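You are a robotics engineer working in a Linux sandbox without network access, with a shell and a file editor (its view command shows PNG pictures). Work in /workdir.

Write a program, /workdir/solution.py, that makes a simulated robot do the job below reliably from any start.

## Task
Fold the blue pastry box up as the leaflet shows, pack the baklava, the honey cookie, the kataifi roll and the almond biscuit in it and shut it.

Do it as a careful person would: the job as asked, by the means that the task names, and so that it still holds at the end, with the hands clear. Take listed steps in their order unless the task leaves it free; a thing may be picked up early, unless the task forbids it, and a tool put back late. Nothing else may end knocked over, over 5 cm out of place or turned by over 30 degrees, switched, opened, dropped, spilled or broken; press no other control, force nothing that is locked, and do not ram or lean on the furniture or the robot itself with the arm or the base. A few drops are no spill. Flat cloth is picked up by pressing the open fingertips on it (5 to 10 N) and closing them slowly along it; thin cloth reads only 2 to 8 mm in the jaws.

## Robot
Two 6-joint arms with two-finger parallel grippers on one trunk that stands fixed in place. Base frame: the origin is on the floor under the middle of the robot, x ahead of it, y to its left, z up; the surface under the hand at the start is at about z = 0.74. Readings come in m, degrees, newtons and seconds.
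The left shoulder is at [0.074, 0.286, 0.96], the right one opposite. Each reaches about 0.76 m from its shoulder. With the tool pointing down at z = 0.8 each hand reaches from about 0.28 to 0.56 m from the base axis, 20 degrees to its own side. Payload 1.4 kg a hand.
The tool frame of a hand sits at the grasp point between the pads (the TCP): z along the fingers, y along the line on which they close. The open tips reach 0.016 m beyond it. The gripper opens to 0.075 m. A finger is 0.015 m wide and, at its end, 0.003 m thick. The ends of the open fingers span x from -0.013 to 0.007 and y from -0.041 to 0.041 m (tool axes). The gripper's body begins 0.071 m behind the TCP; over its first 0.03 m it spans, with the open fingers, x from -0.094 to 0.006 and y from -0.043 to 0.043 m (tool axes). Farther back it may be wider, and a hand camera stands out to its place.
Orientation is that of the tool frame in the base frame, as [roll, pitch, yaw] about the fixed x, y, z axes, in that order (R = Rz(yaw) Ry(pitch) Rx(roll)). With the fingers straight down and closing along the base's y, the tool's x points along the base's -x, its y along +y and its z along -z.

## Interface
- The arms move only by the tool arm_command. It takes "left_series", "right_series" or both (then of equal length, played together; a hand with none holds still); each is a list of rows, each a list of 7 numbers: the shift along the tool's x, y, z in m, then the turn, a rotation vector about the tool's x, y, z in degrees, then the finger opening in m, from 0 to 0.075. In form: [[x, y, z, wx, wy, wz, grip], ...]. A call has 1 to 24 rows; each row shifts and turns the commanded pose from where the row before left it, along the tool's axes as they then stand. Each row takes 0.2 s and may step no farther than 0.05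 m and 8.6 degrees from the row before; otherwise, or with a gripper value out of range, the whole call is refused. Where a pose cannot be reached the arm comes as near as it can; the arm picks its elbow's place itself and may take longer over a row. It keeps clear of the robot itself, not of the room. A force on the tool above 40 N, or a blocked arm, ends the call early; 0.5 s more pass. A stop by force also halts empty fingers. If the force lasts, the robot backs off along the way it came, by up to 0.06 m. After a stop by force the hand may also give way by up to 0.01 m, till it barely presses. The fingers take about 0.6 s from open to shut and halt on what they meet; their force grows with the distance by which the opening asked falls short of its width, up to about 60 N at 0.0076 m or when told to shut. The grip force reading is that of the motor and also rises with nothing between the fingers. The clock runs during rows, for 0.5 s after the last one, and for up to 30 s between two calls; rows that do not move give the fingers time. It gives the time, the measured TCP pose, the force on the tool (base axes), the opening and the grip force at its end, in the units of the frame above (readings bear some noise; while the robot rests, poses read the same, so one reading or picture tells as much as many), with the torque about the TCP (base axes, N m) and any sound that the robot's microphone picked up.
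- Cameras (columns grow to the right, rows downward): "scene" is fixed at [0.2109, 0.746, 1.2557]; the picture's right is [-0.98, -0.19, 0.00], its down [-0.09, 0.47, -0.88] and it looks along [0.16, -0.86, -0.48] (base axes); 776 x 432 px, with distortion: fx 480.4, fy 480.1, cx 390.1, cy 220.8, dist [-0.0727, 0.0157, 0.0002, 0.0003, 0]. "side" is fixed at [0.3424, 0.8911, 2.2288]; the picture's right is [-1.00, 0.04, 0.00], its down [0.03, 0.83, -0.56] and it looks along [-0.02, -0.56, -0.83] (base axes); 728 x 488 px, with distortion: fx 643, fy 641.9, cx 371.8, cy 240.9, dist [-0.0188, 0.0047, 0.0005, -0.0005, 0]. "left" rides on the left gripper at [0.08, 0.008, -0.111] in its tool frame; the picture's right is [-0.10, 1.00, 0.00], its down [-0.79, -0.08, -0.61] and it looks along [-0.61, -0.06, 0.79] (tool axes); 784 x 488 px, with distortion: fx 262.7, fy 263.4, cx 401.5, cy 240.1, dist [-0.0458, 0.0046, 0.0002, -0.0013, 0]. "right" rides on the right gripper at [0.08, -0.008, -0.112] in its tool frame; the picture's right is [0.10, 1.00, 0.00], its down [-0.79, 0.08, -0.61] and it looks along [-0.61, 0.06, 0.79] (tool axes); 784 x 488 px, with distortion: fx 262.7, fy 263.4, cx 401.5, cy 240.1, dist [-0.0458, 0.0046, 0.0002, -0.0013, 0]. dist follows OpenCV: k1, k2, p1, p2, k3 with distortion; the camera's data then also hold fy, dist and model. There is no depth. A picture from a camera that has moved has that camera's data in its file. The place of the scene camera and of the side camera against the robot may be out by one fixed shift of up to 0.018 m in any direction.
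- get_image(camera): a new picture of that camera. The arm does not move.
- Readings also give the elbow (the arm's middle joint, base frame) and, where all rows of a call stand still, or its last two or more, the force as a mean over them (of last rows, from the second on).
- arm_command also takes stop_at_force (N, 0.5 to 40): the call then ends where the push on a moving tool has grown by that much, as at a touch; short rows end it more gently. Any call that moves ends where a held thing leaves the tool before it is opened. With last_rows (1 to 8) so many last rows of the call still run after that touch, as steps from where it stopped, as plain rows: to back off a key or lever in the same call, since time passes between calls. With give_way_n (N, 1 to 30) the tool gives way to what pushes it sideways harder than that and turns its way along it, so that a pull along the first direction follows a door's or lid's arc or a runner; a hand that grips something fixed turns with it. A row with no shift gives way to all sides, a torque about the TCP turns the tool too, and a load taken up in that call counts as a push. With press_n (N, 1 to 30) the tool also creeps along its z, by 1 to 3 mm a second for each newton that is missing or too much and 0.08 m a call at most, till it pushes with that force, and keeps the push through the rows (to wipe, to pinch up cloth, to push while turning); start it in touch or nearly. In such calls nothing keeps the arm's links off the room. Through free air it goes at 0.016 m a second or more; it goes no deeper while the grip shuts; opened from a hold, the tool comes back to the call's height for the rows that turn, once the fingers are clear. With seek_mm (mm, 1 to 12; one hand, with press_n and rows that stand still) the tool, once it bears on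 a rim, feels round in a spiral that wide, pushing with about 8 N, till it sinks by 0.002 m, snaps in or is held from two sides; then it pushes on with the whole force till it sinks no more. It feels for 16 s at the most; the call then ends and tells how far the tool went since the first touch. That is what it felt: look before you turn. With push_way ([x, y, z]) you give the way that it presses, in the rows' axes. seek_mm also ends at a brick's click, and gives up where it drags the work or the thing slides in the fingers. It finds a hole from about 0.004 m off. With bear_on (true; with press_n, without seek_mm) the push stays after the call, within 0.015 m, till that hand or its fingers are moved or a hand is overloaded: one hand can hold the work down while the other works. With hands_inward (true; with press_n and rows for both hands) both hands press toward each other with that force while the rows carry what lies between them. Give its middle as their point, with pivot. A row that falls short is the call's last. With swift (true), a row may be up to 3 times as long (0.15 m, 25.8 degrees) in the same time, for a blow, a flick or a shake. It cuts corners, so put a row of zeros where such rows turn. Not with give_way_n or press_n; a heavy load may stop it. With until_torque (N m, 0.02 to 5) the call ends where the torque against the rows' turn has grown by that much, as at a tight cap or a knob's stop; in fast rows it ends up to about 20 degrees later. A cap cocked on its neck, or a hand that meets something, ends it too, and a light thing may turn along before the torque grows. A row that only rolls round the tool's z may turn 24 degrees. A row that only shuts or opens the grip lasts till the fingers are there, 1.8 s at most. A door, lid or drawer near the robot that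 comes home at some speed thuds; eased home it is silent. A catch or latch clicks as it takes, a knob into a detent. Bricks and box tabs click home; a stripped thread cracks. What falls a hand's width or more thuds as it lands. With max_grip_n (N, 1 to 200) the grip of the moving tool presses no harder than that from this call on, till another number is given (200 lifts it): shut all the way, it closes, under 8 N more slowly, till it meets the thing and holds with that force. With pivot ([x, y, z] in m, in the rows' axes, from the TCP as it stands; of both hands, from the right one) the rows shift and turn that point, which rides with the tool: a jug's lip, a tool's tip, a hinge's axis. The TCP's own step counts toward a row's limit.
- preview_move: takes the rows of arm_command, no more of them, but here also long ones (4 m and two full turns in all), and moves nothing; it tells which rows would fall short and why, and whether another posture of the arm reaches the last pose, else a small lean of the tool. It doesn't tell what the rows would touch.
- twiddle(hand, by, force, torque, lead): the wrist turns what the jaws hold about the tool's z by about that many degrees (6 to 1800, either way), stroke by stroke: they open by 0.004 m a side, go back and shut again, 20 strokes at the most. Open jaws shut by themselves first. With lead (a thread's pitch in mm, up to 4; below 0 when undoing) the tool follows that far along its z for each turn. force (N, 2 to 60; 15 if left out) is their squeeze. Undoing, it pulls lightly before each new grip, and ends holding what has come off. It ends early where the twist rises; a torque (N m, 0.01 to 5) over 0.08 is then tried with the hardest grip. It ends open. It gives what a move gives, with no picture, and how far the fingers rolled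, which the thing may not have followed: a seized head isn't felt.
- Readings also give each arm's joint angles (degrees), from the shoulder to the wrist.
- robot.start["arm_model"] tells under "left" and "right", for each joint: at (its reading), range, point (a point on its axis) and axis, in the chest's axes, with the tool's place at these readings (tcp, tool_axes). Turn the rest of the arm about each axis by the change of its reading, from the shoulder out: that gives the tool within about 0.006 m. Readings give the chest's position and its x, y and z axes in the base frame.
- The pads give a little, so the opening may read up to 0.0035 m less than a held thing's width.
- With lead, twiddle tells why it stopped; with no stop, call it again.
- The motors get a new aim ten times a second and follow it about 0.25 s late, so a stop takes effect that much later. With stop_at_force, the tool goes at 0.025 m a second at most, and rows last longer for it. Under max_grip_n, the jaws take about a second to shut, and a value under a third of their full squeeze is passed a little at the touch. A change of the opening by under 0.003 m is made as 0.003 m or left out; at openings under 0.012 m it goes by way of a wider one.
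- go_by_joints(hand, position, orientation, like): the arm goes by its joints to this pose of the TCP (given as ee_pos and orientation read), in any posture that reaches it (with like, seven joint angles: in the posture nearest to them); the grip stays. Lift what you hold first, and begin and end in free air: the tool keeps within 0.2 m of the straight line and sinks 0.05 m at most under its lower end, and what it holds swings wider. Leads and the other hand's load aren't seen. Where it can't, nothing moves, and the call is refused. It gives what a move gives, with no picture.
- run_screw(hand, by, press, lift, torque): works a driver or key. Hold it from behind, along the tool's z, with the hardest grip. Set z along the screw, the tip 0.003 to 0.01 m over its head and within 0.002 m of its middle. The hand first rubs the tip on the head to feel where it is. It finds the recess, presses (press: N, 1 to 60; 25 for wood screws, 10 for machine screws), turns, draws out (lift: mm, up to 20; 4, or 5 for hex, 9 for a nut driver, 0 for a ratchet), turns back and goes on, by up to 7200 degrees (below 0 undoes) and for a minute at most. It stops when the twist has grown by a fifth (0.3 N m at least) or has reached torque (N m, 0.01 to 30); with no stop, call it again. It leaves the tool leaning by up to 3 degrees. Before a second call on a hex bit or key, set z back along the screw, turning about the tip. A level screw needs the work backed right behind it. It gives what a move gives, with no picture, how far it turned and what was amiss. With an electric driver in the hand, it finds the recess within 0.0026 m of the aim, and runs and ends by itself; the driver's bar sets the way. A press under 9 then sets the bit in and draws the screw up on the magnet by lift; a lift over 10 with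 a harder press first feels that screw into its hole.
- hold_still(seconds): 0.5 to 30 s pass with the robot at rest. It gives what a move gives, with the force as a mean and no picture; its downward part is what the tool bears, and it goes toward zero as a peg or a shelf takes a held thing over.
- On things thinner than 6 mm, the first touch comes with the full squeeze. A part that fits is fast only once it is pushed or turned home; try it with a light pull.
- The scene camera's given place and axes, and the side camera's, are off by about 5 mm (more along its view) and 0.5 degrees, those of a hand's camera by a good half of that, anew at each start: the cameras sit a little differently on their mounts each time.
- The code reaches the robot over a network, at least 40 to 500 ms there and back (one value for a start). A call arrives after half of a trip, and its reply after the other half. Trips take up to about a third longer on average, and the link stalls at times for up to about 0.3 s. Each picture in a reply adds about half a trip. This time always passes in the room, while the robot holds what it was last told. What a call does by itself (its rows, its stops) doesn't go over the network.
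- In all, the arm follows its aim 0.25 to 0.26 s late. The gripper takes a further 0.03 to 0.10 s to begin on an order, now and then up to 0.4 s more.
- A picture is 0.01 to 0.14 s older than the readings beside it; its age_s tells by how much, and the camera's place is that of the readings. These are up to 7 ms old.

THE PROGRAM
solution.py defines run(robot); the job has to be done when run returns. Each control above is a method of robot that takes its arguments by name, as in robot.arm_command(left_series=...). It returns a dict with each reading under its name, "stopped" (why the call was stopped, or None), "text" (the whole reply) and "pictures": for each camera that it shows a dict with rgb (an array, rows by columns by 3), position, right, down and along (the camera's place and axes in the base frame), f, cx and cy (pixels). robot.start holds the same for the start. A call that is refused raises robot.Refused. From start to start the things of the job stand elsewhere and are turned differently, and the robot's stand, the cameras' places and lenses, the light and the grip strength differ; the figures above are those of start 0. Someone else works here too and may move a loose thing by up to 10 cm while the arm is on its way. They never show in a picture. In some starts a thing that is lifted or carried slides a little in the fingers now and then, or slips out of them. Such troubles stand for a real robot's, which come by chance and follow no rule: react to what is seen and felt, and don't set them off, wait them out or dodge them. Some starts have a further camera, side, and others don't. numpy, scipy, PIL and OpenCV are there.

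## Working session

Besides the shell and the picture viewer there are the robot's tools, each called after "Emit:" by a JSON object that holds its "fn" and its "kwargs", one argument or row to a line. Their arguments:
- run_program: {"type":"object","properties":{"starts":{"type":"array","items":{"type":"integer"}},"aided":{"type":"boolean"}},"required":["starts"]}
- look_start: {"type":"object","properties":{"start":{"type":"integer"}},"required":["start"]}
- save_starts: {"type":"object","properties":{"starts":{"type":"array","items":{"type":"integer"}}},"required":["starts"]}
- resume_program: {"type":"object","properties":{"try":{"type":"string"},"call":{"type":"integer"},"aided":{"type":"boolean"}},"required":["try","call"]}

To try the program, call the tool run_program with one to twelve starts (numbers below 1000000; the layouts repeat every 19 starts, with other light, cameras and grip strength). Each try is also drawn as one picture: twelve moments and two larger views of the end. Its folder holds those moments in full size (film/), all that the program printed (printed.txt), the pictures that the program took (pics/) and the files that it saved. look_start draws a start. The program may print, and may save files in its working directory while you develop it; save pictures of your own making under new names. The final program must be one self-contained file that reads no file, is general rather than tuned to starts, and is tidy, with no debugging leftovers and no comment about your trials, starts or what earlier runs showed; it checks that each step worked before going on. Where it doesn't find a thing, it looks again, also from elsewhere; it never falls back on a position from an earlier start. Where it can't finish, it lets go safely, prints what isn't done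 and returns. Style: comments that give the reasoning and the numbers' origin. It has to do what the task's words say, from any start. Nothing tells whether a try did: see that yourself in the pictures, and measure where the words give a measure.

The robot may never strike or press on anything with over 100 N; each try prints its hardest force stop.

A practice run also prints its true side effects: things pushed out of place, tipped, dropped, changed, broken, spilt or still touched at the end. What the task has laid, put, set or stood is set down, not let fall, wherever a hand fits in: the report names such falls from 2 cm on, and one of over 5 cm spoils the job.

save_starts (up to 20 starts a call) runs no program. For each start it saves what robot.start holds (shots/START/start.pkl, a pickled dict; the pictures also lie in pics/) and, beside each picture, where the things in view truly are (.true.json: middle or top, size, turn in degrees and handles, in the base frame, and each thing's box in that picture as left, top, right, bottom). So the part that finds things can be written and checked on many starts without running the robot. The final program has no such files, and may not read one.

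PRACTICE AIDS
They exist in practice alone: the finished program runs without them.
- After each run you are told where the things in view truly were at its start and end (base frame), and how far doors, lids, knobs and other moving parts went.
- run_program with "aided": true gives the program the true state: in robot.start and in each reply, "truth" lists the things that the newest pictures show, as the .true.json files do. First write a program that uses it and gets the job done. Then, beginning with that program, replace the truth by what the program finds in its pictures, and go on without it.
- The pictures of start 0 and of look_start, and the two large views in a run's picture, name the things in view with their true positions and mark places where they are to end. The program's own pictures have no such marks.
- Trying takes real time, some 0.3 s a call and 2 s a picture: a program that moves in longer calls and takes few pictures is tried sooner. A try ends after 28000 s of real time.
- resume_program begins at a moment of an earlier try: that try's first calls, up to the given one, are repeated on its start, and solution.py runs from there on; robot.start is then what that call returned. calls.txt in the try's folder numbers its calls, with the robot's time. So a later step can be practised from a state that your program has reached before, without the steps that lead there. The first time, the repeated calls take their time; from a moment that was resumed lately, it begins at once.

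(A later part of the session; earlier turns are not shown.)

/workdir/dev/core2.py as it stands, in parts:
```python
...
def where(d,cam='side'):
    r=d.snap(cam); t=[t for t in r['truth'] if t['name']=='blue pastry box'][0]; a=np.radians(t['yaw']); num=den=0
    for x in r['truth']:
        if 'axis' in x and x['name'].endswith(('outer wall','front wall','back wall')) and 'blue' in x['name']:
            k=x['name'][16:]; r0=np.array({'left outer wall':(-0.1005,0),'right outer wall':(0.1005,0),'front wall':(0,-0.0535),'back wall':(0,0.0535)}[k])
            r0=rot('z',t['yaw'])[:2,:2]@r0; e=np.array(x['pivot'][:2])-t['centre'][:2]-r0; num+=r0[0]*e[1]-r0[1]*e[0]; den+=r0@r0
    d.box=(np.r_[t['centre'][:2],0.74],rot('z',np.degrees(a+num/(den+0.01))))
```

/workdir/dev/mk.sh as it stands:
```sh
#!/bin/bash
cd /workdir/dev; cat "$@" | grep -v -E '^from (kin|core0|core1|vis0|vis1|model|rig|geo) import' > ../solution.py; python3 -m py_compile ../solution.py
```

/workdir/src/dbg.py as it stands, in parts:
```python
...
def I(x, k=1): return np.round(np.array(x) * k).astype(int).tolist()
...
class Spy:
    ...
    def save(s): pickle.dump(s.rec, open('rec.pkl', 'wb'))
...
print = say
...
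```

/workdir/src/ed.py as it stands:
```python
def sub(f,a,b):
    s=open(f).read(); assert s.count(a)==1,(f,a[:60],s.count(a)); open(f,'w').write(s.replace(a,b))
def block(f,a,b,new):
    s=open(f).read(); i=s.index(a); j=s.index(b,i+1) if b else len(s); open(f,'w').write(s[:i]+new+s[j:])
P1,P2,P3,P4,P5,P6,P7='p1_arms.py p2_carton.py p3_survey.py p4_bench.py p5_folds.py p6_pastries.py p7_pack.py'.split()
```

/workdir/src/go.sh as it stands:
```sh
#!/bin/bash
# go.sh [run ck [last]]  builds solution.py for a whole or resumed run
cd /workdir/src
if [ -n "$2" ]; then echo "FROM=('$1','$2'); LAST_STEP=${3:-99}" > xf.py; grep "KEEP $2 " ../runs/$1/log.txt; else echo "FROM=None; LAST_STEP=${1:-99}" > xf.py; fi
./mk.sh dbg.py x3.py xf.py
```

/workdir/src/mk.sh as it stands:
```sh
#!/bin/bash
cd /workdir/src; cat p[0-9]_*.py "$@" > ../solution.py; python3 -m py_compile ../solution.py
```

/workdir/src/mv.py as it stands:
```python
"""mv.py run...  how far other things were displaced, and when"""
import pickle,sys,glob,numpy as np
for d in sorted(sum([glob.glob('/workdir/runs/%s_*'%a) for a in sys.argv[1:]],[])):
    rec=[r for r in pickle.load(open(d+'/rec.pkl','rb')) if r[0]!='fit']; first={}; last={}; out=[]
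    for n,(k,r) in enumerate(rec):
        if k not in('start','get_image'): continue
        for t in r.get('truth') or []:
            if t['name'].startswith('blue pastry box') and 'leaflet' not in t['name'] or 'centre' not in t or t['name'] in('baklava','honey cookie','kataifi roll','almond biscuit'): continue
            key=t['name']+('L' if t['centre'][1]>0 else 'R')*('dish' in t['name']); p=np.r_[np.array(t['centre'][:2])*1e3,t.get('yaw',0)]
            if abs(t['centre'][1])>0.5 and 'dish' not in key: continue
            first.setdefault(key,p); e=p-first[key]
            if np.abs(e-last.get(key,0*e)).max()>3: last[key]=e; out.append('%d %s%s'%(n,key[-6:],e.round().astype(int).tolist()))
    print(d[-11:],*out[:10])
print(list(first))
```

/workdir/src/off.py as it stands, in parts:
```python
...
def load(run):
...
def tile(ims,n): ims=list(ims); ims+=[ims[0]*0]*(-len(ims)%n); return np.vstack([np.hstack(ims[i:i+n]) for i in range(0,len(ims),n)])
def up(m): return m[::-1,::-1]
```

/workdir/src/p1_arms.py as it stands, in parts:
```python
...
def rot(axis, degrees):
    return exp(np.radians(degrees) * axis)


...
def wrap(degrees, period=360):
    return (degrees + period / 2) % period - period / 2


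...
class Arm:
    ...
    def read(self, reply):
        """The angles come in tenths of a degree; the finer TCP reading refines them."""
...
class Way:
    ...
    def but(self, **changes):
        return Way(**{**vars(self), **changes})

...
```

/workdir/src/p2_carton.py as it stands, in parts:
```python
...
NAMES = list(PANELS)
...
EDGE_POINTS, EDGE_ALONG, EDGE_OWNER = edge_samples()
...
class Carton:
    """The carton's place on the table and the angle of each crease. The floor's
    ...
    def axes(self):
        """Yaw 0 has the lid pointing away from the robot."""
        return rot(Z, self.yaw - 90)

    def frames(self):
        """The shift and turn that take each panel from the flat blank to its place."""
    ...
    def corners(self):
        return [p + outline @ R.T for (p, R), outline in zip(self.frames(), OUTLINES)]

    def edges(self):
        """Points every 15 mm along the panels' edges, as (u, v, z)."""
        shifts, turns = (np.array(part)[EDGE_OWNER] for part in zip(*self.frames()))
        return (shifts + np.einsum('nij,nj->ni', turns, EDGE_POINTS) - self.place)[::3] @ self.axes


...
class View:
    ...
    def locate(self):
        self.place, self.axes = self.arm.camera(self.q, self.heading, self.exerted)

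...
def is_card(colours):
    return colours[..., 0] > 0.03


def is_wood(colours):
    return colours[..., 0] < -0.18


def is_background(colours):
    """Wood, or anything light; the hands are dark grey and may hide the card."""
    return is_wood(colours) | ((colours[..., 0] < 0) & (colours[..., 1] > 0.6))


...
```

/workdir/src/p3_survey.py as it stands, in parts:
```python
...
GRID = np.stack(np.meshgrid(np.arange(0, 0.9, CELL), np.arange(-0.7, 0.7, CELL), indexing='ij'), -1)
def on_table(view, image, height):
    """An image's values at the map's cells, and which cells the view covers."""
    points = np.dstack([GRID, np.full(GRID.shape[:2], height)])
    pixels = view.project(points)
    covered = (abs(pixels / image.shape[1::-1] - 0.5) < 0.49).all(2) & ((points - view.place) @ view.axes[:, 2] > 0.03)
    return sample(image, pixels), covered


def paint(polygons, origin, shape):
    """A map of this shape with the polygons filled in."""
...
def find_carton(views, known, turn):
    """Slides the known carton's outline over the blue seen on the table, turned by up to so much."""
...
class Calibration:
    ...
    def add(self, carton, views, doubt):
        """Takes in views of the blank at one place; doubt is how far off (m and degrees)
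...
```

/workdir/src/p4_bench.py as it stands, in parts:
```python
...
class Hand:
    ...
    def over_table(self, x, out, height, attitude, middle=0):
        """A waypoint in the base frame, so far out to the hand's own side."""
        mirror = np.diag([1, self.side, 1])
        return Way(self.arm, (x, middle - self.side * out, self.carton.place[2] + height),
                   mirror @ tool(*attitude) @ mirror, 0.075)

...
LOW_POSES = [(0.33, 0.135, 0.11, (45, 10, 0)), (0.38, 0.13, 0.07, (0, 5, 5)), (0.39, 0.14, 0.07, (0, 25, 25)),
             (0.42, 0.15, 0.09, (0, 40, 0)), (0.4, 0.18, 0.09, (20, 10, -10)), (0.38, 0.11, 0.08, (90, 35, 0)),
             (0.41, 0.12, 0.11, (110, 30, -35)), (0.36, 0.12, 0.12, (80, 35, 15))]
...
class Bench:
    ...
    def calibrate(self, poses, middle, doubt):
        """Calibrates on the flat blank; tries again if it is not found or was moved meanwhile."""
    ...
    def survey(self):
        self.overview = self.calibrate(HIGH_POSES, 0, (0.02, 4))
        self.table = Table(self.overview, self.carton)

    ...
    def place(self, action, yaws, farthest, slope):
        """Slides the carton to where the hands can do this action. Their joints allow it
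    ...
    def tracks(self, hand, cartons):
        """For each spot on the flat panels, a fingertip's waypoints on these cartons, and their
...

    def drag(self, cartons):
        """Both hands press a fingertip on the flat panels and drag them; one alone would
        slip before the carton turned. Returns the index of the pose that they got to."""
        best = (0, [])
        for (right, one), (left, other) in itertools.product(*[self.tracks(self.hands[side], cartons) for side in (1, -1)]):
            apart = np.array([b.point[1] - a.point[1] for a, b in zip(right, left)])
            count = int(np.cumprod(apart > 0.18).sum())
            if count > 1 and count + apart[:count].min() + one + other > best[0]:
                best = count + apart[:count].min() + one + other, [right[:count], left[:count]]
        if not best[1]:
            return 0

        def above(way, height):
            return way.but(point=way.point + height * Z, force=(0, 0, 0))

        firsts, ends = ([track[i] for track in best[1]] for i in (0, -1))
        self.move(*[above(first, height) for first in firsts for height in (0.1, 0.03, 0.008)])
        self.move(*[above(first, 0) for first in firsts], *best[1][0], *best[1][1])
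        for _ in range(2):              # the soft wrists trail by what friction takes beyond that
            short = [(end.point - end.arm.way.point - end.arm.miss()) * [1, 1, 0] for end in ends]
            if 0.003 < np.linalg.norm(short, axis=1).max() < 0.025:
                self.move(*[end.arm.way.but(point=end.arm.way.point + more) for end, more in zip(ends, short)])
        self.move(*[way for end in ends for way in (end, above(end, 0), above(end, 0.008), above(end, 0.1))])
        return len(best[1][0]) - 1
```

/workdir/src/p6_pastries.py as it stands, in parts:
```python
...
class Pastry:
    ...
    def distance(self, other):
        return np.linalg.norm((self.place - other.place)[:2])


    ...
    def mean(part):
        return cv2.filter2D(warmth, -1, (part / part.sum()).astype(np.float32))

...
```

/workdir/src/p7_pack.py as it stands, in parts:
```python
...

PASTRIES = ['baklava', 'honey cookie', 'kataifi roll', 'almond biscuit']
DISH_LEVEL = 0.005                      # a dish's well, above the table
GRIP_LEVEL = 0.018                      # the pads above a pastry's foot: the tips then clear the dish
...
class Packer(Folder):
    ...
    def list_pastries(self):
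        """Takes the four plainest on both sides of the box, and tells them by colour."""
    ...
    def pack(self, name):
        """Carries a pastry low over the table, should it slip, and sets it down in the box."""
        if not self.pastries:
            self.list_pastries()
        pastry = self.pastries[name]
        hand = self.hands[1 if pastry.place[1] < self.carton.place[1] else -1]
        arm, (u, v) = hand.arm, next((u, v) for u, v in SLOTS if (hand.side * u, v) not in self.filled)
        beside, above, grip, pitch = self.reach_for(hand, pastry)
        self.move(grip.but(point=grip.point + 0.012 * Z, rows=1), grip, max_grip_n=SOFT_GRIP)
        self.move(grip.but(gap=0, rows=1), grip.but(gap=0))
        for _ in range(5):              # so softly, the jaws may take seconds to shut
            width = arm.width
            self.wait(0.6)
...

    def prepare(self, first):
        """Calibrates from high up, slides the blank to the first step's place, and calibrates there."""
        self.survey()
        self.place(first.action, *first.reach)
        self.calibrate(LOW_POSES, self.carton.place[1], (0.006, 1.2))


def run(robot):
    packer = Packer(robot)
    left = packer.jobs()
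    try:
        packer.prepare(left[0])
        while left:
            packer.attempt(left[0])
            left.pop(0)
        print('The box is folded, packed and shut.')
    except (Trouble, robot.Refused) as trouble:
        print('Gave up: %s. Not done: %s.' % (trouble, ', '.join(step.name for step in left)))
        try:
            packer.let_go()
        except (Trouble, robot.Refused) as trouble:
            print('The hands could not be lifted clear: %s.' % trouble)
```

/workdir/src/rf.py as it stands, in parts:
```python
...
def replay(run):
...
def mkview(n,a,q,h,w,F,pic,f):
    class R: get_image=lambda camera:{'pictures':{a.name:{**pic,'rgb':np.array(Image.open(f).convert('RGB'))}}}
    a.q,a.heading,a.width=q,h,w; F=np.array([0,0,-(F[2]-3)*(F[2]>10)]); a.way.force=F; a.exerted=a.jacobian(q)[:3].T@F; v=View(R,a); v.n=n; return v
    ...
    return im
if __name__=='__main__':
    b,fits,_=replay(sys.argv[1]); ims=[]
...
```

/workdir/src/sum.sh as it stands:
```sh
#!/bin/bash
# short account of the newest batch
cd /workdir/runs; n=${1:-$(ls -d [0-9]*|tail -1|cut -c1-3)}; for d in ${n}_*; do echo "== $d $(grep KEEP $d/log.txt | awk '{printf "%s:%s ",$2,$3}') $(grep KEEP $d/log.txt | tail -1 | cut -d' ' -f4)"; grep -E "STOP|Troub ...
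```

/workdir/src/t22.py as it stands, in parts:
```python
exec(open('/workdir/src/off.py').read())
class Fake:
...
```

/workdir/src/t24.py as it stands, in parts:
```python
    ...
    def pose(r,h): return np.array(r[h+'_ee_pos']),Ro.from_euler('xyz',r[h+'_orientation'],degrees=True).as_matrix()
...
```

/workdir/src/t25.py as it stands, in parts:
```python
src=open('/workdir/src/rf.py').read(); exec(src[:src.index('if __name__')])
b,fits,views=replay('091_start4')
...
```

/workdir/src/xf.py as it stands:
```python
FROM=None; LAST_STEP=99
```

View /workdir/v/a.png

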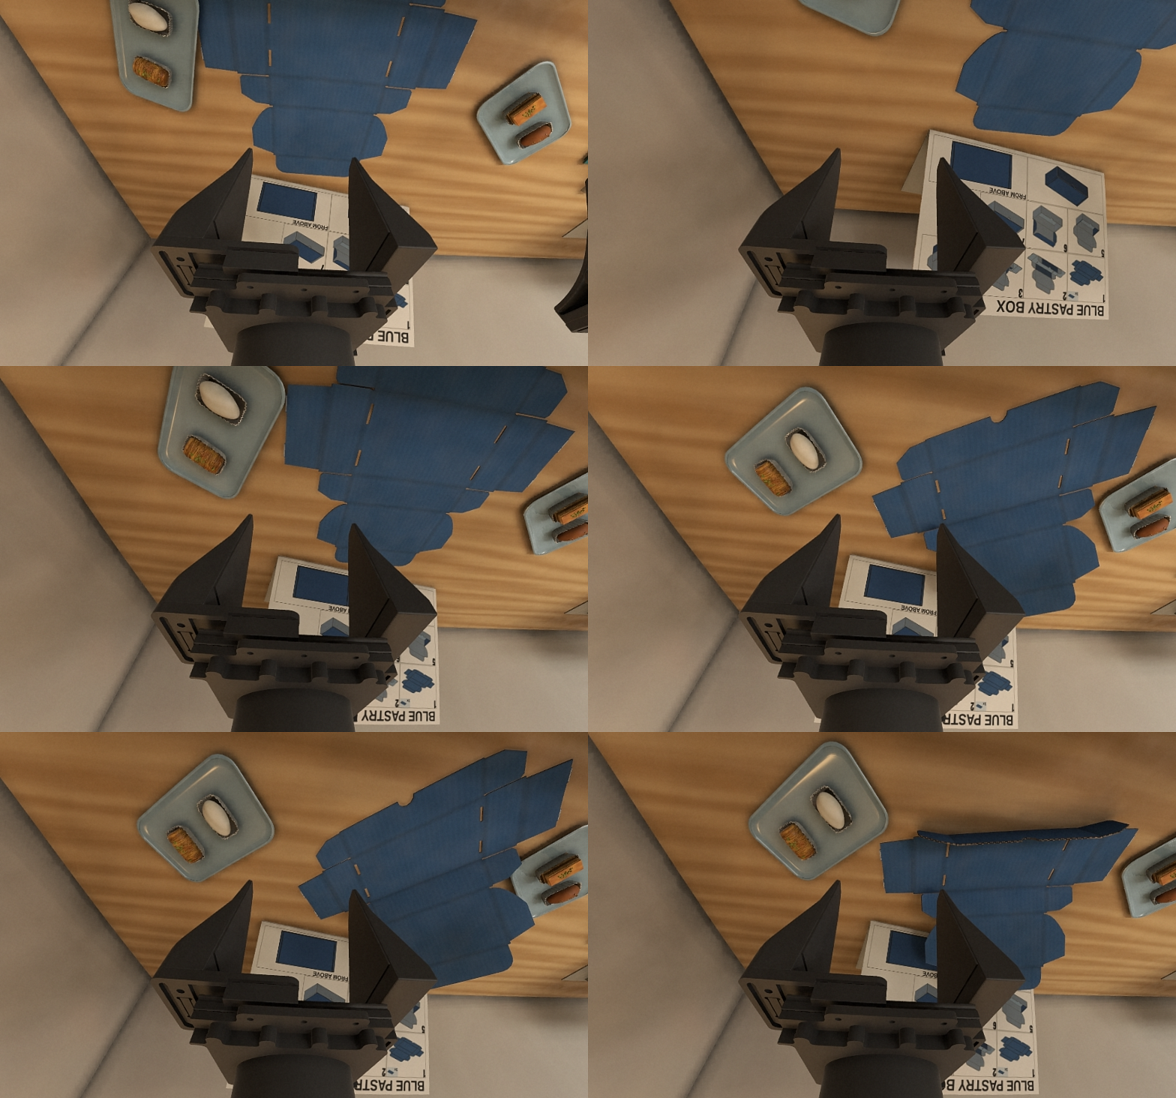

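```bash
cd /workdir/src; cat > t27.py <<'E'
exec(open('/workdir/src/off.py').read())
from matplotlib.path import Path as MP
E
cat > t27.py <<'E'
exec(open('/workdir/src/off.py').read())
for s in range(19):
    T={}; D={}
    for f in glob.glob('/workdir/shots/%d/**/*.true.json'%s,recursive=True):
        j=json.load(open(f)); j=j if isinstance(j,list) else j.get('things',j)
        for t in j:
            T[t['name']]=t
            if 'dish' in t['name'] and 'sweet' in t['name']: D[t['centre'][1]>0]=t
    t=T['blue pastry box']; c=Carton([*t['centre'][:2],0.74],t['yaw']+90); P=c.place+c.edges()@c.axes.T
    fr=c.frames(); sh,tu=(np.array(p)[EDGE_OWNER] for p in zip(*fr)); P=sh+np.einsum('nij,nj->ni',tu,EDGE_POINTS)
    out=[]
    for side,names in((True,('baklava','honey cookie')),(False,('kataifi roll','almond biscuit'))):
        d=D.get(side)
        if not d:
            if not all(n in T for n in names): out.append('?'); continue
            a,b=(np.array(T[n]['centre']) for n in names); d=dict(centre=(a+b)/2,yaw=np.mean([T[names[0]]['yaw'],T[names[0]]['yaw']+wrap(T[names[1]]['yaw']-T[names[0]]['yaw'],180)]),size=SZ)
        SZ=d['size']; L=abs((P-d['centre'])@rot(Z,d['yaw']))[:,:2]-np.array(d['size'][:2])/2
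        g=np.where((L>0).any(1),np.linalg.norm(np.maximum(L,0),axis=1),L.max(1)); out.append('%s gap %4.0f %s'%('LR'[not side],g.min()*1e3,NAMES[EDGE_OWNER[g.argmin()]]))
    print(s,I(c.pose()*[1e3,1e3,1]),*out)
print(SZ,[n for n in T if 'box' not in n or 'leaf' in n])
E
python3 t27.py
```

```text
Traceback (most recent call last):
  File "/workdir/src/t27.py", line 16, in <module>
    a,b=(np.array(T[n]['centre']) for n in names); d=dict(centre=(a+b)/2,yaw=np.mean([T[names[0]]['yaw'],T[names[0]]['yaw']+wrap(T[names[1]]['yaw']-T[names[0]]['yaw'],180)]),size=SZ)
                                                                                                                                                                                   ^^
NameError: name 'SZ' is not defined. Did you mean: 'Z'?
```

```bash
cd /workdir/src; python3 - <<'E'
import pickle
rec=pickle.load(open('/workdir/runs/090_start0/rec.pkl','rb'))
seen=set()
for k,r in rec:
    for t in (r.get('truth') or []) if isinstance(r,dict) else []:
        if 'dish' in t['name'] and (t['centre'][1]>0) not in seen: seen.add(t['centre'][1]>0); print(t)
E
sed -i 's/^for s in range(19):/SZ=[0.16,0.1,0.01]\nfor s in range(19):/' t27.py; python3 t27.py
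```

```text
{'name': 'oblong sweet dish', 'centre': [0.362, 0.272, 0.745], 'size': [0.125, 0.19, 0.01], 'yaw': -37.0, 'tilt': 0, 'foot_top_z': [0.74, 0.75]}
{'name': 'oblong sweet dish', 'centre': [0.286, -0.382, 0.746], 'size': [0.125, 0.19, 0.01], 'yaw': 71.0, 'tilt': 1, 'foot_top_z': [0.74, 0.752]}
0 [270, -106, -1] L gap  116 left inner R gap  -16 right inner
1 [255, 116, -26] L gap   86 left inner R gap  105 right inner
2 [499, 70, 151] L gap   15 right wing R gap  244 left front ear
3 [409, 10, -35] L gap   92 left inner R gap   90 right wing
4 [271, 35, 28] L gap    9 left wing R gap  128 right inner
5 [398, -65, 17] L gap  206 left wing R gap   25 right inner
6 [348, 141, 203] L gap   16 right front ear R gap  180 left inner
7 [431, -13, 199] L gap   21 right inner R gap  139 left inner
8 [280, 101, 10] L gap   15 left wing R gap  101 right inner
9 [332, 25, -19] L gap    8 left inner R gap  111 right wing
10 [402, -79, -13] L gap  127 left inner R gap   20 right wing
11 [373, 66, 153] L gap   48 right inner R gap  150 left inner
12 [355, -88, 163] L gap  107 right inner R gap  111 left front ear
13 [529, -63, 189] L gap  126 right inner R gap   82 left wing
14 [413, -104, 21] L gap  104 left inner R gap   34 right inner
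15 [432, 101, 12] L gap   10 left inner R gap  108 right inner
16 [383, 16, 27] L gap   23 tuck R gap   70 right inner
17 [398, -48, -35] L gap   53 left inner R gap   30 tuck
18 [408, -43, -7] L gap   94 left inner R gap   44 right inner
[0.125, 0.19, 0.01] ['baklava', 'honey cookie', 'kataifi roll', 'almond biscuit']
```

```bash
cd /workdir/src; cat > t28.py <<'E'
src=open('/workdir/src/rf.py').read(); exec(src[:src.index('if __name__')])
ims=[]
for run in sys.argv[1:]:
    b,fits,views=replay(run); vs=[mkview(*v) for v in views[:10]]
    blank=find_carton(vs,Carton((0,0,0.74),0),180); b.calibration.add(blank,vs,(0.02,4))
    card=seen=0
    for v in vs:
        v.locate(); colours,covered=on_table(v,v.colours(),blank.place[2])
        card=card+(covered&is_card(colours)); seen=seen+(covered&(is_card(colours)|is_background(colours)))
    m=paint(blank.corners(),GRID[0,0],seen.shape); 
    other=0
    for v in vs:
        colours,covered=on_table(v,v.colours(),blank.place[2]); other=other+(covered&is_background(colours)&~is_wood(colours))
    hid=(m>0)&(other>0.6*seen)&(seen>0)
    print(run,hid.sum(),I(GRID[hid],1e3)[:12])
    im=np.dstack([other/np.maximum(seen,1)*255,m*80,card/np.maximum(seen,1)*255]); ims.append(cv2.resize(up(im)[50:170,30:250],None,fx=2.5,fy=2.5,interpolation=0))
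save(tile(ims,2))
E
python3 t28.py 090_start0 091_start4 091_start2 091_start6
```

```text
090_start0 129 [[210, -310], [210, -285], [210, -280], [210, -275], [215, -310], [215, 40], [215, 45], [220, 65], [220, 70], [220, 75], [220, 80], [220, 85]]
091_start4 128 [[150, 215], [160, 220], [170, 225], [175, 225], [180, 230], [185, 235], [190, -35], [190, 235], [195, 240], [205, -60], [205, 245], [210, -70]]
091_start2 191 [[245, 110], [245, 135], [250, 105], [250, 140], [250, 145], [255, 100], [255, 150], [260, 160], [265, 95], [265, 165], [270, 40], [270, 45]]
091_start6 144 [[135, -15], [140, -25], [145, -30], [155, -35], [190, 200], [195, 200], [200, 195], [205, 205], [205, 210], [205, 230], [205, 235], [205, 240]]
```

View /workdir/v/a.png

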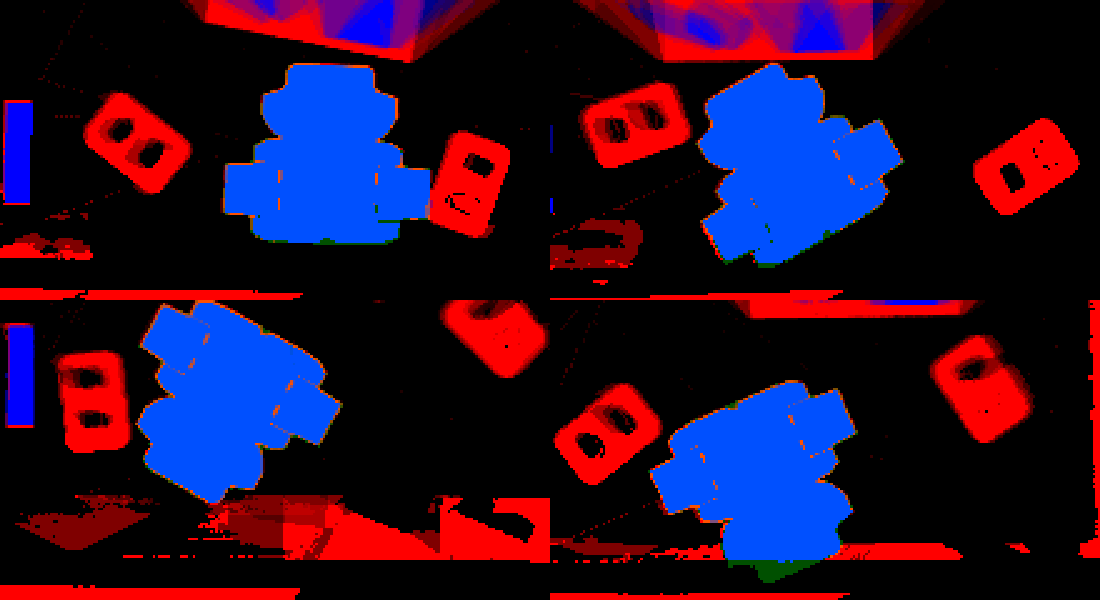

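```bash
cd /workdir/src; cat > e.py <<'E'
from ed import *
sub(P4,'''    def drag(self, cartons):
        """Both hands press a fingertip on the flat panels and drag them; one alone would
        slip before the carton turned. Returns the index of the pose that they got to."""
        best = (0, [])
        for (right, one), (left, other) in itertools.product(*[self.tracks(self.hands[side], cartons) for side in (1, -1)]):
''','''    def drag(self, cartons, hold=None):
        """Both hands press a fingertip on the flat panels and drag them, unless one is to hold
        something else. Returns the index of the pose that they got to."""
        best, choices = (0, []), [[([hold] * len(cartons), 0)] if hold and hold.arm is hand.arm else self.tracks(hand, cartons)
                                  for hand in self.hands.values()]
        for (right, one), (left, other) in itertools.product(*choices):
''')
sub(P7,'''        if not self.pastries:
            self.list_pastries()
''','')
block(P7,'    def prepare(self','def run(robot)','''    def free_blank(self):
        """A dish may stand on the blank's edge and would ride along with it. A fingertip then
        holds that dish on its far side while the blank is drawn out by 5 cm."""
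        carton = self.carton
        outline = np.vstack([carton.place + carton.edges() @ carton.axes.T, *carton.corners()])
        for one, other in itertools.combinations(self.pastries.values(), 2):
            middle, along = (one.place + other.place) / 2, (one.place - other.place) / one.distance(other)
            across, away = np.cross(Z, along), (carton.place - middle) * [1, 1, 0]
            if one.distance(other) < 0.1 and (abs((outline - middle) @ np.c_[along, across]) < DISH / 2).all(1).any():
                hand = self.hands[1 if away[1] > 0 else -1]
                hold = hand.over_table(0, 0, 0, (90, 12, 12)).but(
                    point=middle - 0.03 * np.sign(across @ away) * across, gap=0, force=-6 * Z, rows=2)
                self.drag([Carton(carton.place + 0.01 * i * away / np.linalg.norm(away), carton.yaw) for i in range(6)], hold)
                return self.survey()

    def prepare(self, first):
        """Calibrates from high up, slides the blank to the first step's place, and calibrates
        there. The better calibration then places the pastries anew."""
        self.survey()
        self.list_pastries()
        self.free_blank()
        self.place(first.action, *first.reach)
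        self.calibrate(LOW_POSES, self.carton.place[1], (0.006, 1.2))
        self.list_pastries()


''')
sub(P7,"DISH_LEVEL = 0.005 ","DISH = np.array([0.19, 0.125])          # along and across the line through its two pastries\nDISH_LEVEL = 0.005 ")
E
python3 e.py; ./go.sh 1
```

```text
(no output)
```

Emit:
{"fn": "run_program", "kwargs": {
  "starts": [0,19,9],
  "aided": true
}}

```text
start 0: the program ran to its end; ended at 224 s after 151 calls; force stops 0; side effects: none; picture: runs/092_start0/film.png
truly, at the start (base frame, m): blue pastry box middle [0.27, -0.106, 0.741], turned -91.0 degrees; baklava middle [0.339, 0.242, 0.759], turned -33.0 degrees; blue pastry box inside top [0.274, -0.107, 0.742], turned -91.0 degrees; honey cookie middle [0.385, 0.302, 0.759], turned -40.0 degrees; kataifi roll middle [0.322, -0.395, 0.76], turned 66.0 degrees; almond biscuit middle [0.25, -0.37, 0.76], turned 73.0 degrees; blue pastry box left wall top middle [0.273, 0.047, 0.741], turned to -0.0 degrees (shut 90.0, open 0.0); blue pastry box left outer wall middle [0.273, 0.019, 0.741], turned to -0.0 degrees (shut 90.0, open 0.0); blue pastry box left inner wall middle [0.274, 0.074, 0.741], turned to -0.0 degrees (shut 90.0, open 0.0); blue pastry box left front ear middle [0.196, 0.017, 0.741], turned to 0.0 degrees (shut 90.0, open 0.0); blue pastry box left back ear middle [0.35, 0.014, 0.741], turned to -0.0 degrees (shut 90.0, open 0.0); blue pastry box left lid wing middle [0.43, 0.001, 0.741], turned to -0.0 degrees (shut 90.0, open 0.0); blue pastry box front wall middle [0.192, -0.105, 0.741], turned to 0.0 degrees (shut 90.0, open 0.0); blue pastry box back wall middle [0.349, -0.108, 0.741], turned to -0.0 degrees (shut 90.0, open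 0.0); blue pastry box right wall top middle [0.268, -0.26, 0.741], turned to -0.0 degrees (shut 90.0, open 0.0); blue pastry box right outer wall middle [0.268, -0.232, 0.741], turned to -0.0 degrees (shut 90.0, open 0.0)
truly, at the end (base frame, m): blue pastry box middle [0.361, -0.01, 0.741], turned -55.0 degrees; baklava middle [0.339, 0.242, 0.759], turned -33.0 degrees; blue pastry box inside top [0.364, -0.008, 0.742], turned -55.0 degrees; honey cookie middle [0.385, 0.302, 0.759], turned -40.0 degrees; kataifi roll middle [0.322, -0.395, 0.759], turned 66.0 degrees; almond biscuit middle [0.25, -0.369, 0.759], turned 73.0 degrees; blue pastry box left lid wing middle [0.407, 0.159, 0.805], turned to 0.1 degrees (shut 90.0, open 0.0); blue pastry box left back ear middle [0.349, 0.13, 0.756], turned to 0.0 degrees (shut 90.0, open 0.0); blue pastry box right front ear middle [0.382, -0.143, 0.764], turned to -10.6 degrees (shut 90.0, open 0.0); blue pastry box left inner wall middle [0.257, 0.137, 0.742], turned to -0.0 degrees (shut 90.0, open 0.0); blue pastry box left wall top middle [0.272, 0.115, 0.741], turned to 0.7 degrees (shut 90.0, open 0.0); blue pastry box left outer wall middle [0.288, 0.093, 0.741], turned to 0.1 degrees (shut 90.0, open 0.0); oblong sweet dish middle [0.362, 0.272, 0.745], turned -37.0 degrees; blue pastry box left front ear middle [0.242, 0.055, 0.764], turned to -10.6 degrees (shut 90.0, open 0.0); blue pastry box front wall middle [0.316, -0.042, 0.766], turned to 86.8 degrees (shut 90.0, open 0.0); blue pastry box lid middle [0.47, 0.067, 0.804], turned to -0.6 degrees (shut 90.0, open 0.0)
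truly, parts that move: blue pastry box left wall top turns from 90 (shut) to 0 (open) degrees: -0 at the start, -0 to 0.8 on the way, 0.7 at the end; blue pastry box left outer wall turns from 90 (shut) to 0 (open) degrees: -0 at the start, -0.1 to 0.6 on the way, 0.1 at the end; blue pastry box left inner wall turns from 90 (shut) to 0 (open) degrees: -0 at the start, -0 to -0 on the way, -0 at the end; blue pastry box left front ear turns from 90 (shut) to 0 (open) degrees: 0 at the start, -26.1 to 0.2 on the way, -10.6 at the end; blue pastry box left back ear turns from 90 (shut) to 0 (open) degrees: -0 at the start, -0.1 to -0 on the way, 0 at the end; blue pastry box left lid wing turns from 90 (shut) to 0 (open) degrees: -0 at the start, -0 to 0.1 on the way, 0.1 at the end; blue pastry box front wall turns from 90 (shut) to 0 (open) degrees: 0 at the start, 0 to 148.4 on the way, 86.8 at the end; blue pastry box back wall turns from 90 (shut) to 0 (open) degrees: -0 at the start, -0 to 86.5 on the way, 38.4 at the end

start 19: the program ran to its end; ended at 225 s after 151 calls; force stops 0; side effects: none; picture: runs/092_start19/film.png
truly, at the start (base frame, m): blue pastry box middle [0.27, -0.106, 0.741], turned -91.0 degrees; baklava middle [0.339, 0.242, 0.759], turned -33.0 degrees; blue pastry box inside top [0.274, -0.107, 0.742], turned -91.0 degrees; honey cookie middle [0.385, 0.302, 0.759], turned -40.0 degrees; kataifi roll middle [0.322, -0.395, 0.76], turned 66.0 degrees; almond biscuit middle [0.25, -0.37, 0.76], turned 73.0 degrees; blue pastry box right wall top middle [0.268, -0.26, 0.741], turned to -0.0 degrees (shut 90.0, open 0.0); blue pastry box right inner wall middle [0.267, -0.287, 0.741], turned to -0.0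 degrees (shut 90.0, open 0.0); blue pastry box right outer wall middle [0.268, -0.232, 0.741], turned to -0.0 degrees (shut 90.0, open 0.0); blue pastry box left wall top middle [0.273, 0.047, 0.741], turned to -0.0 degrees (shut 90.0, open 0.0); blue pastry box left inner wall middle [0.274, 0.074, 0.741], turned to -0.0 degrees (shut 90.0, open 0.0); blue pastry box right back ear middle [0.345, -0.229, 0.741], turned to -0.0 degrees (shut 90.0, open 0.0); blue pastry box left outer wall middle [0.273, 0.019, 0.741], turned to -0.0 degrees (shut 90.0, open 0.0); blue pastry box left front ear middle [0.196, 0.017, 0.741], turned to 0.0 degrees (shut 90.0, open 0.0); blue pastry box left back ear middle [0.35, 0.014, 0.741], turned to -0.0 degrees (shut 90.0, open 0.0); blue pastry box right front ear middle [0.191, -0.227, 0.741], turned to -0.0 degrees (shut 90.0, open 0.0)
truly, at the end (base frame, m): blue pastry box middle [0.365, -0.007, 0.741], turned -51.0 degrees; baklava middle [0.339, 0.242, 0.759], turned -33.0 degrees; blue pastry box inside top [0.369, -0.005, 0.742], turned -51.0 degrees; honey cookie middle [0.385, 0.302, 0.759], turned -40.0 degrees; kataifi roll middle [0.322, -0.395, 0.759], turned 66.0 degrees; almond biscuit middle [0.25, -0.37, 0.759], turned 73.0 degrees; blue pastry box left lid wing middle [0.401, 0.164, 0.806], turned to 0.1 degrees (shut 90.0, open 0.0); blue pastry box left back ear middle [0.345, 0.133, 0.756], turned to 0.1 degrees (shut 90.0, open 0.0); blue pastry box right front ear middle [0.395, -0.139, 0.764], turned to -11.2 degrees (shut 90.0, open 0.0); blue pastry box left inner wall middle [0.252, 0.133, 0.741], turned to -0.0 degrees (shut 90.0, open 0.0); blue pastry box left wall top middle [0.269, 0.112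, 0.741], turned to 0.6 degrees (shut 90.0, open 0.0); oblong sweet dish middle [0.362, 0.272, 0.745], turned -37.0 degrees; blue pastry box left outer wall middle [0.286, 0.091, 0.741], turned to 0.1 degrees (shut 90.0, open 0.0); blue pastry box tuck flap middle [0.515, 0.113, 0.851], turned to 0.1 degrees (shut 90.0, open 0.0); blue pastry box lid middle [0.469, 0.077, 0.805], turned to -0.4 degrees (shut 90.0, open 0.0); blue pastry box left front ear middle [0.243, 0.05, 0.764], turned to -11.2 degrees (shut 90.0, open 0.0)
truly, parts that move: blue pastry box right wall top turns from 90 (shut) to 0 (open) degrees: -0 at the start, -0.2 to -0 on the way, -0.1 at the end; blue pastry box right inner wall turns from 90 (shut) to 0 (open) degrees: -0 at the start, -0 to 0.3 on the way, 0.1 at the end; blue pastry box right outer wall turns from 90 (shut) to 0 (open) degrees: -0 at the start, -0 to 0.7 on the way, 0.3 at the end; blue pastry box left wall top turns from 90 (shut) to 0 (open) degrees: -0 at the start, -0 to 0.7 on the way, 0.6 at the end; blue pastry box left inner wall turns from 90 (shut) to 0 (open) degrees: -0 at the start, -0 to -0 on the way, -0 at the end; blue pastry box right back ear turns from 90 (shut) to 0 (open) degrees: -0 at the start, -0 to 60.5 on the way, 33.5 at the end; blue pastry box left outer wall turns from 90 (shut) to 0 (open) degrees: -0 at the start, -0.1 to 0.6 on the way, 0.1 at the end; blue pastry box left front ear turns from 90 (shut) to 0 (open) degrees: 0 at the start, -27.7 to 0.1 on the way, -11.2 at the end

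start 9: the program ran to its end; ended at 223 s after 132 calls; force stops 0; side effects: none; picture: runs/092_start9/film.png
truly, at the start (base frame, m): blue pastry box middle [0.332, 0.025, 0.741], turned -109.0 degrees; baklava middle [0.379, 0.373, 0.759], turned -178.0 degrees; blue pastry box inside top [0.336, 0.023, 0.742], turned -109.0 degrees; honey cookie middle [0.376, 0.297, 0.759], turned 175.0 degrees; kataifi roll middle [0.429, -0.354, 0.759], turned 114.0 degrees; almond biscuit middle [0.363, -0.39, 0.759], turned 121.0 degrees; blue pastry box right outer wall middle [0.292, -0.095, 0.741], turned to 0.0 degrees (shut 90.0, open 0.0); blue pastry box right wall top middle [0.284, -0.121, 0.741], turned to 0.0 degrees (shut 90.0, open 0.0); blue pastry box right inner wall middle [0.275, -0.146, 0.741], turned to 0.0 degrees (shut 90.0, open 0.0); blue pastry box right back ear middle [0.367, -0.115, 0.741], turned to 0.0 degrees (shut 90.0, open 0.0); blue pastry box left front ear middle [0.298, 0.164, 0.741], turned to -0.0 degrees (shut 90.0, open 0.0); blue pastry box left outer wall middle [0.372, 0.144, 0.741], turned to 0.0 degrees (shut 90.0, open 0.0); blue pastry box front wall middle [0.258, 0.049, 0.741], turned to 0.0 degrees (shut 90.0, open 0.0); blue pastry box left wall top middle [0.381, 0.17, 0.741], turned to 0.0 degrees (shut 90.0, open 0.0); blue pastry box right front ear middle [0.221, -0.066, 0.741], turned to -0.0 degrees (shut 90.0, open 0.0); blue pastry box left inner wall middle [0.39, 0.195, 0.741], turned to 0.0 degrees (shut 90.0, open 0.0)
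truly, at the end (base frame, m): blue pastry box middle [0.395, -0.041, 0.741], turned -81.0 degrees; baklava middle [0.379, 0.373, 0.759], turned -178.0 degrees; blue pastry box inside top [0.399, -0.04, 0.742], turned -81.0 degrees; honey cookie middle [0.376, 0.297, 0.759], turned 175.0 degrees; kataifi roll middle [0.429, -0.354, 0.759], turned 114.0 degrees; almond biscuit middle [0.363, -0.39, 0.759], turned 121.0 degrees; blue pastry box right front ear middle [0.354, -0.169, 0.764], turned to -17.0 degrees (shut 90.0, open 0.0); blue pastry box left front ear middle [0.317, 0.069, 0.764], turned to -17.0 degrees (shut 90.0, open 0.0); blue pastry box left inner wall middle [0.367, 0.137, 0.741], turned to 0.1 degrees (shut 90.0, open 0.0); blue pastry box left wall top middle [0.371, 0.111, 0.741], turned to -0.1 degrees (shut 90.0, open 0.0); blue pastry box right inner wall middle [0.424, -0.219, 0.741], turned to 0.1 degrees (shut 90.0, open 0.0); blue pastry box left outer wall middle [0.376, 0.084, 0.741], turned to 0.1 degrees (shut 90.0, open 0.0); blue pastry box right wall top middle [0.419, -0.192, 0.741], turned to -0.1 degrees (shut 90.0, open 0.0); blue pastry box left back ear middle [0.447, 0.091, 0.756], turned to 0.1 degrees (shut 90.0, open 0.0); blue pastry box left lid wing middle [0.511, 0.09, 0.807], turned to 0.2 degrees (shut 90.0, open 0.0); blue pastry box right outer wall middle [0.415, -0.165, 0.741], turned to 0.2 degrees (shut 90.0, open 0.0)
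truly, parts that move: blue pastry box right outer wall turns from 90 (shut) to 0 (open) degrees: 0 at the start, -0.1 to 0.5 on the way, 0.2 at the end; blue pastry box right wall top turns from 90 (shut) to 0 (open) degrees: 0 at the start, -0.2 to 0 on the way, -0.1 at the end; blue pastry box right inner wall turns from 90 (shut) to 0 (open) degrees: 0 at the start, 0 to 0.2 on the way, 0.1 at the end; blue pastry box right back ear turns from 90 (shut) to 0 (open) degrees: 0 at the start, 0 to 60.1 on the way, 31.3 at the end; blue pastry box left front ear turns from 90 (shut) to 0 (open) degrees: -0 at the start, -37.3 to -0 on the way, -17 at the end; blue pastry box left outer wall turns from 90 (shut) to 0 (open) degrees: 0 at the start, 0 to 0.6 on the way, 0.1 at the end; blue pastry box front wall turns from 90 (shut) to 0 (open) degrees: 0 at the start, 0 to 152.2 on the way, 89.2 at the end; blue pastry box left wall top turns from 90 (shut) to 0 (open) degrees: 0 at the start, -0.3 to 0 on the way, -0.1 at the end
```

```bash
cd /workdir/src && ./sum.sh; python3 mv.py 092; for d in ../runs/092_*; do echo == $d; grep -vE "^ look2|KEEP" $d/log.txt | cut -c1-130; done
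```

```text
== 092_start0 0:70 1:105 2:151  t=224
 NOFIT2 138 m213/43 at [350, -11] 34.0 err [-1, 0] -0.7  fr117/118
== 092_start19 0:70 1:105 2:151  t=225
== 092_start9 0:51 1:86 2:132  t=222
/092_start0
092_start19
/092_start9
['oblong sweet dishL', 'oblong sweet dishR']
== ../runs/092_start0
 cal 10 [264, -106, 741] -1.5 ([-6, 0, 1], np.float64(-0.7))
 find5 15 kat [0, 1] 1 c0.76 | alm [2, -1] -4 c0.45 | ?[195, -287] 63 c0.21 | ?[513, -133] 83 c0.17
 find5 15 bak [-2, 0] -1 c0.84 | hon [-3, 0] 1 c0.84 | ?[239, 615] -179 c0.32 | ?[266, 528] 179 c0.16
 listed alm [243, -371] hon [382, 301] bak [336, 241] kat [313, -394]
 cal 20 [265, -85, 741] 0.0 ([-6, -1, 1], np.float64(-0.4))
 slid 3 to [280, -50] 0.0 goal [280, -50, 0]
 look4 46 m769/8 at [280, -46] 0.7 err [0, 0] 0.1  
 cal 36 [281, -46, 741] 0.7 ([-4, -1, 1], np.float64(-0.3))
 find5 70 kat [-2, 2] 0 c0.72 | alm [1, -1] -4 c0.45 | ?[203, -288] 62 c0.25 | ?[518, -127] 83 c0.15
 find5 70 bak [0, 0] -1 c0.84 | hon [-1, -1] 0 c0.84 | ?[241, 614] -176 c0.34 | ?[272, 528] 179 c0.16
 listed alm [245, -371] hon [382, 299] bak [336, 240] kat [314, -394]
# raise the back wall
 look4 105 m675/10 at [280, -47] 0.3 err [1, 0] -0.1  
# raise the front wall
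 slid 7 to [350, -10] 35.0 goal [350, -10, 35]
 look4 116 m690/14 at [337, -17] 27.7 err [0, 0] -0.0  
 slid 1 to [350, -10] 35.0 goal [350, -10, 35]
 look4 127 m679/13 at [348, -11] 33.8 err [0, 0] 0.1  
 NOFIT2 138 m213/43 at [350, -11] 34.0 err [-1, 0] -0.7  fr117/118
 look4 151 m775/12 at [357, -12] 34.9 err [0, 0] -0.1  fr87/87 rfe-10/-11 lfe-10/-11
== ../runs/092_start19
 cal 10 [266, -108, 741] -1.4 ([-4, -2, 1], np.float64(-0.6))
 find5 15 kat [0, 1] 1 c0.72 | alm [2, -1] -1 c0.48 | ?[196, -287] 64 c0.18 | ?[515, -124] 82 c0.15
 find5 15 bak [-1, 1] -1 c0.82 | hon [-3, 1] 2 c0.80 | ?[242, 616] -176 c0.30 | ?[270, 530] 178 c0.16
 listed alm [245, -373] hon [383, 300] bak [337, 241] kat [315, -397]
 cal 20 [264, -83, 741] 0.2 ([-5, -1, 1], np.float64(-0.5))
 slid 3 to [280, -50] 0.0 goal [280, -50, 0]
 look4 46 m767/10 at [286, -45] 1.0 err [0, 0] 0.2  
 cal 36 [286, -45, 741] 0.9 ([-4, -1, 1], np.float64(-0.3))
 find5 70 kat [-2, 2] 1 c0.71 | alm [0, 0] -5 c0.49 | ?[201, -285] 64 c0.24 | ?[291, -295] 170 c0.14
 find5 70 bak [0, 0] -2 c0.83 | hon [-1, -1] 1 c0.80 | ?[242, 613] -177 c0.31 | ?[270, 528] 179 c0.16
 listed alm [244, -371] hon [381, 299] bak [336, 240] kat [314, -394]
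# raise the back wall
 look4 105 m678/13 at [287, -46] 1.4 err [0, -1] -0.0  
# raise the front wall
 slid 7 to [350, -10] 35.0 goal [350, -10, 35]
 look4 116 m677/14 at [340, -12] 31.9 err [0, -1] 0.3  
 slid 1 to [350, -10] 35.0 goal [350, -10, 35]
 look4 127 m687/13 at [353, -9] 36.4 err [0, 0] -0.2  
 look4 151 m780/13 at [361, -9] 38.5 err [0, -1] -0.1  fr87 rfe-11/-11 lfe-11/-11
== ../runs/092_start9
 cal 10 [332, 26, 741] -18.5 ([0, 1, 1], np.float64(0.2))
 find5 15 kat [-1, 2] 0 c0.61 | alm [0, -1] -6 c0.46 | ?[249, -190] 101 c0.11
 find5 15 hon [1, 0] 0 c0.79 | bak [1, 1] -1 c0.78 | ?[316, 214] 64 c0.16 | ?[302, 576] -175 c0.14
 listed alm [365, -390] hon [376, 298] bak [379, 375] kat [430, -351]
 slid 4 to [330, 0] 0.0 goal [330, 0, 0]
 look4 27 m845/15 at [336, 7] 0.0 err [0, 0] -0.2  
 cal 26 [334, 7, 740] -0.1 ([-2, 1, 0], np.float64(-0.1))
 find5 51 kat [2, 3] 0 c0.61 | alm [3, 0] -5 c0.46 | ?[248, -190] 100 c0.10
 find5 51 bak [0, 1] 0 c0.79 | hon [1, 0] 0 c0.78 | ?[314, 215] 92 c0.15 | ?[304, 576] -177 c0.14
 listed alm [364, -389] hon [375, 298] bak [378, 375] kat [429, -350]
# raise the back wall
 look4 86 m743/17 at [335, 7] -0.1 err [1, 1] 0.2  
# raise the front wall
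 slid 5 to [390, -40] 0.0 goal [390, -40, 0]
 look4 97 m726/16 at [387, -35] -0.7 err [1, 0] 0.1  
 slid 2 to [380, -40] 10.0 goal [380, -40, 10]
 look4 108 m721/19 at [388, -36] 7.2 err [1, 0] 0.1  
 look4 132 m723/16 at [395, -39] 9.0 err [1, 1] -0.0  fr89 rfe-17/-17 lfe-17/-17
```

```bash
cd /workdir && ls && wc -l src/p*.py && cat go.sh mk.sh && cat src/sum.sh && ls runs | tail -20
```

```text
__pycache__
bak
dev
pics
runs
shots
solution.py
src
start0
util_view.py
v
   399 src/p1_arms.py
   327 src/p2_carton.py
   165 src/p3_survey.py
   241 src/p4_bench.py
   388 src/p5_folds.py
    81 src/p6_pastries.py
   243 src/p7_pack.py
    13 src/pic.py
  1857 totalcat: go.sh: No such file or directory
cat: mk.sh: No such file or directory
```

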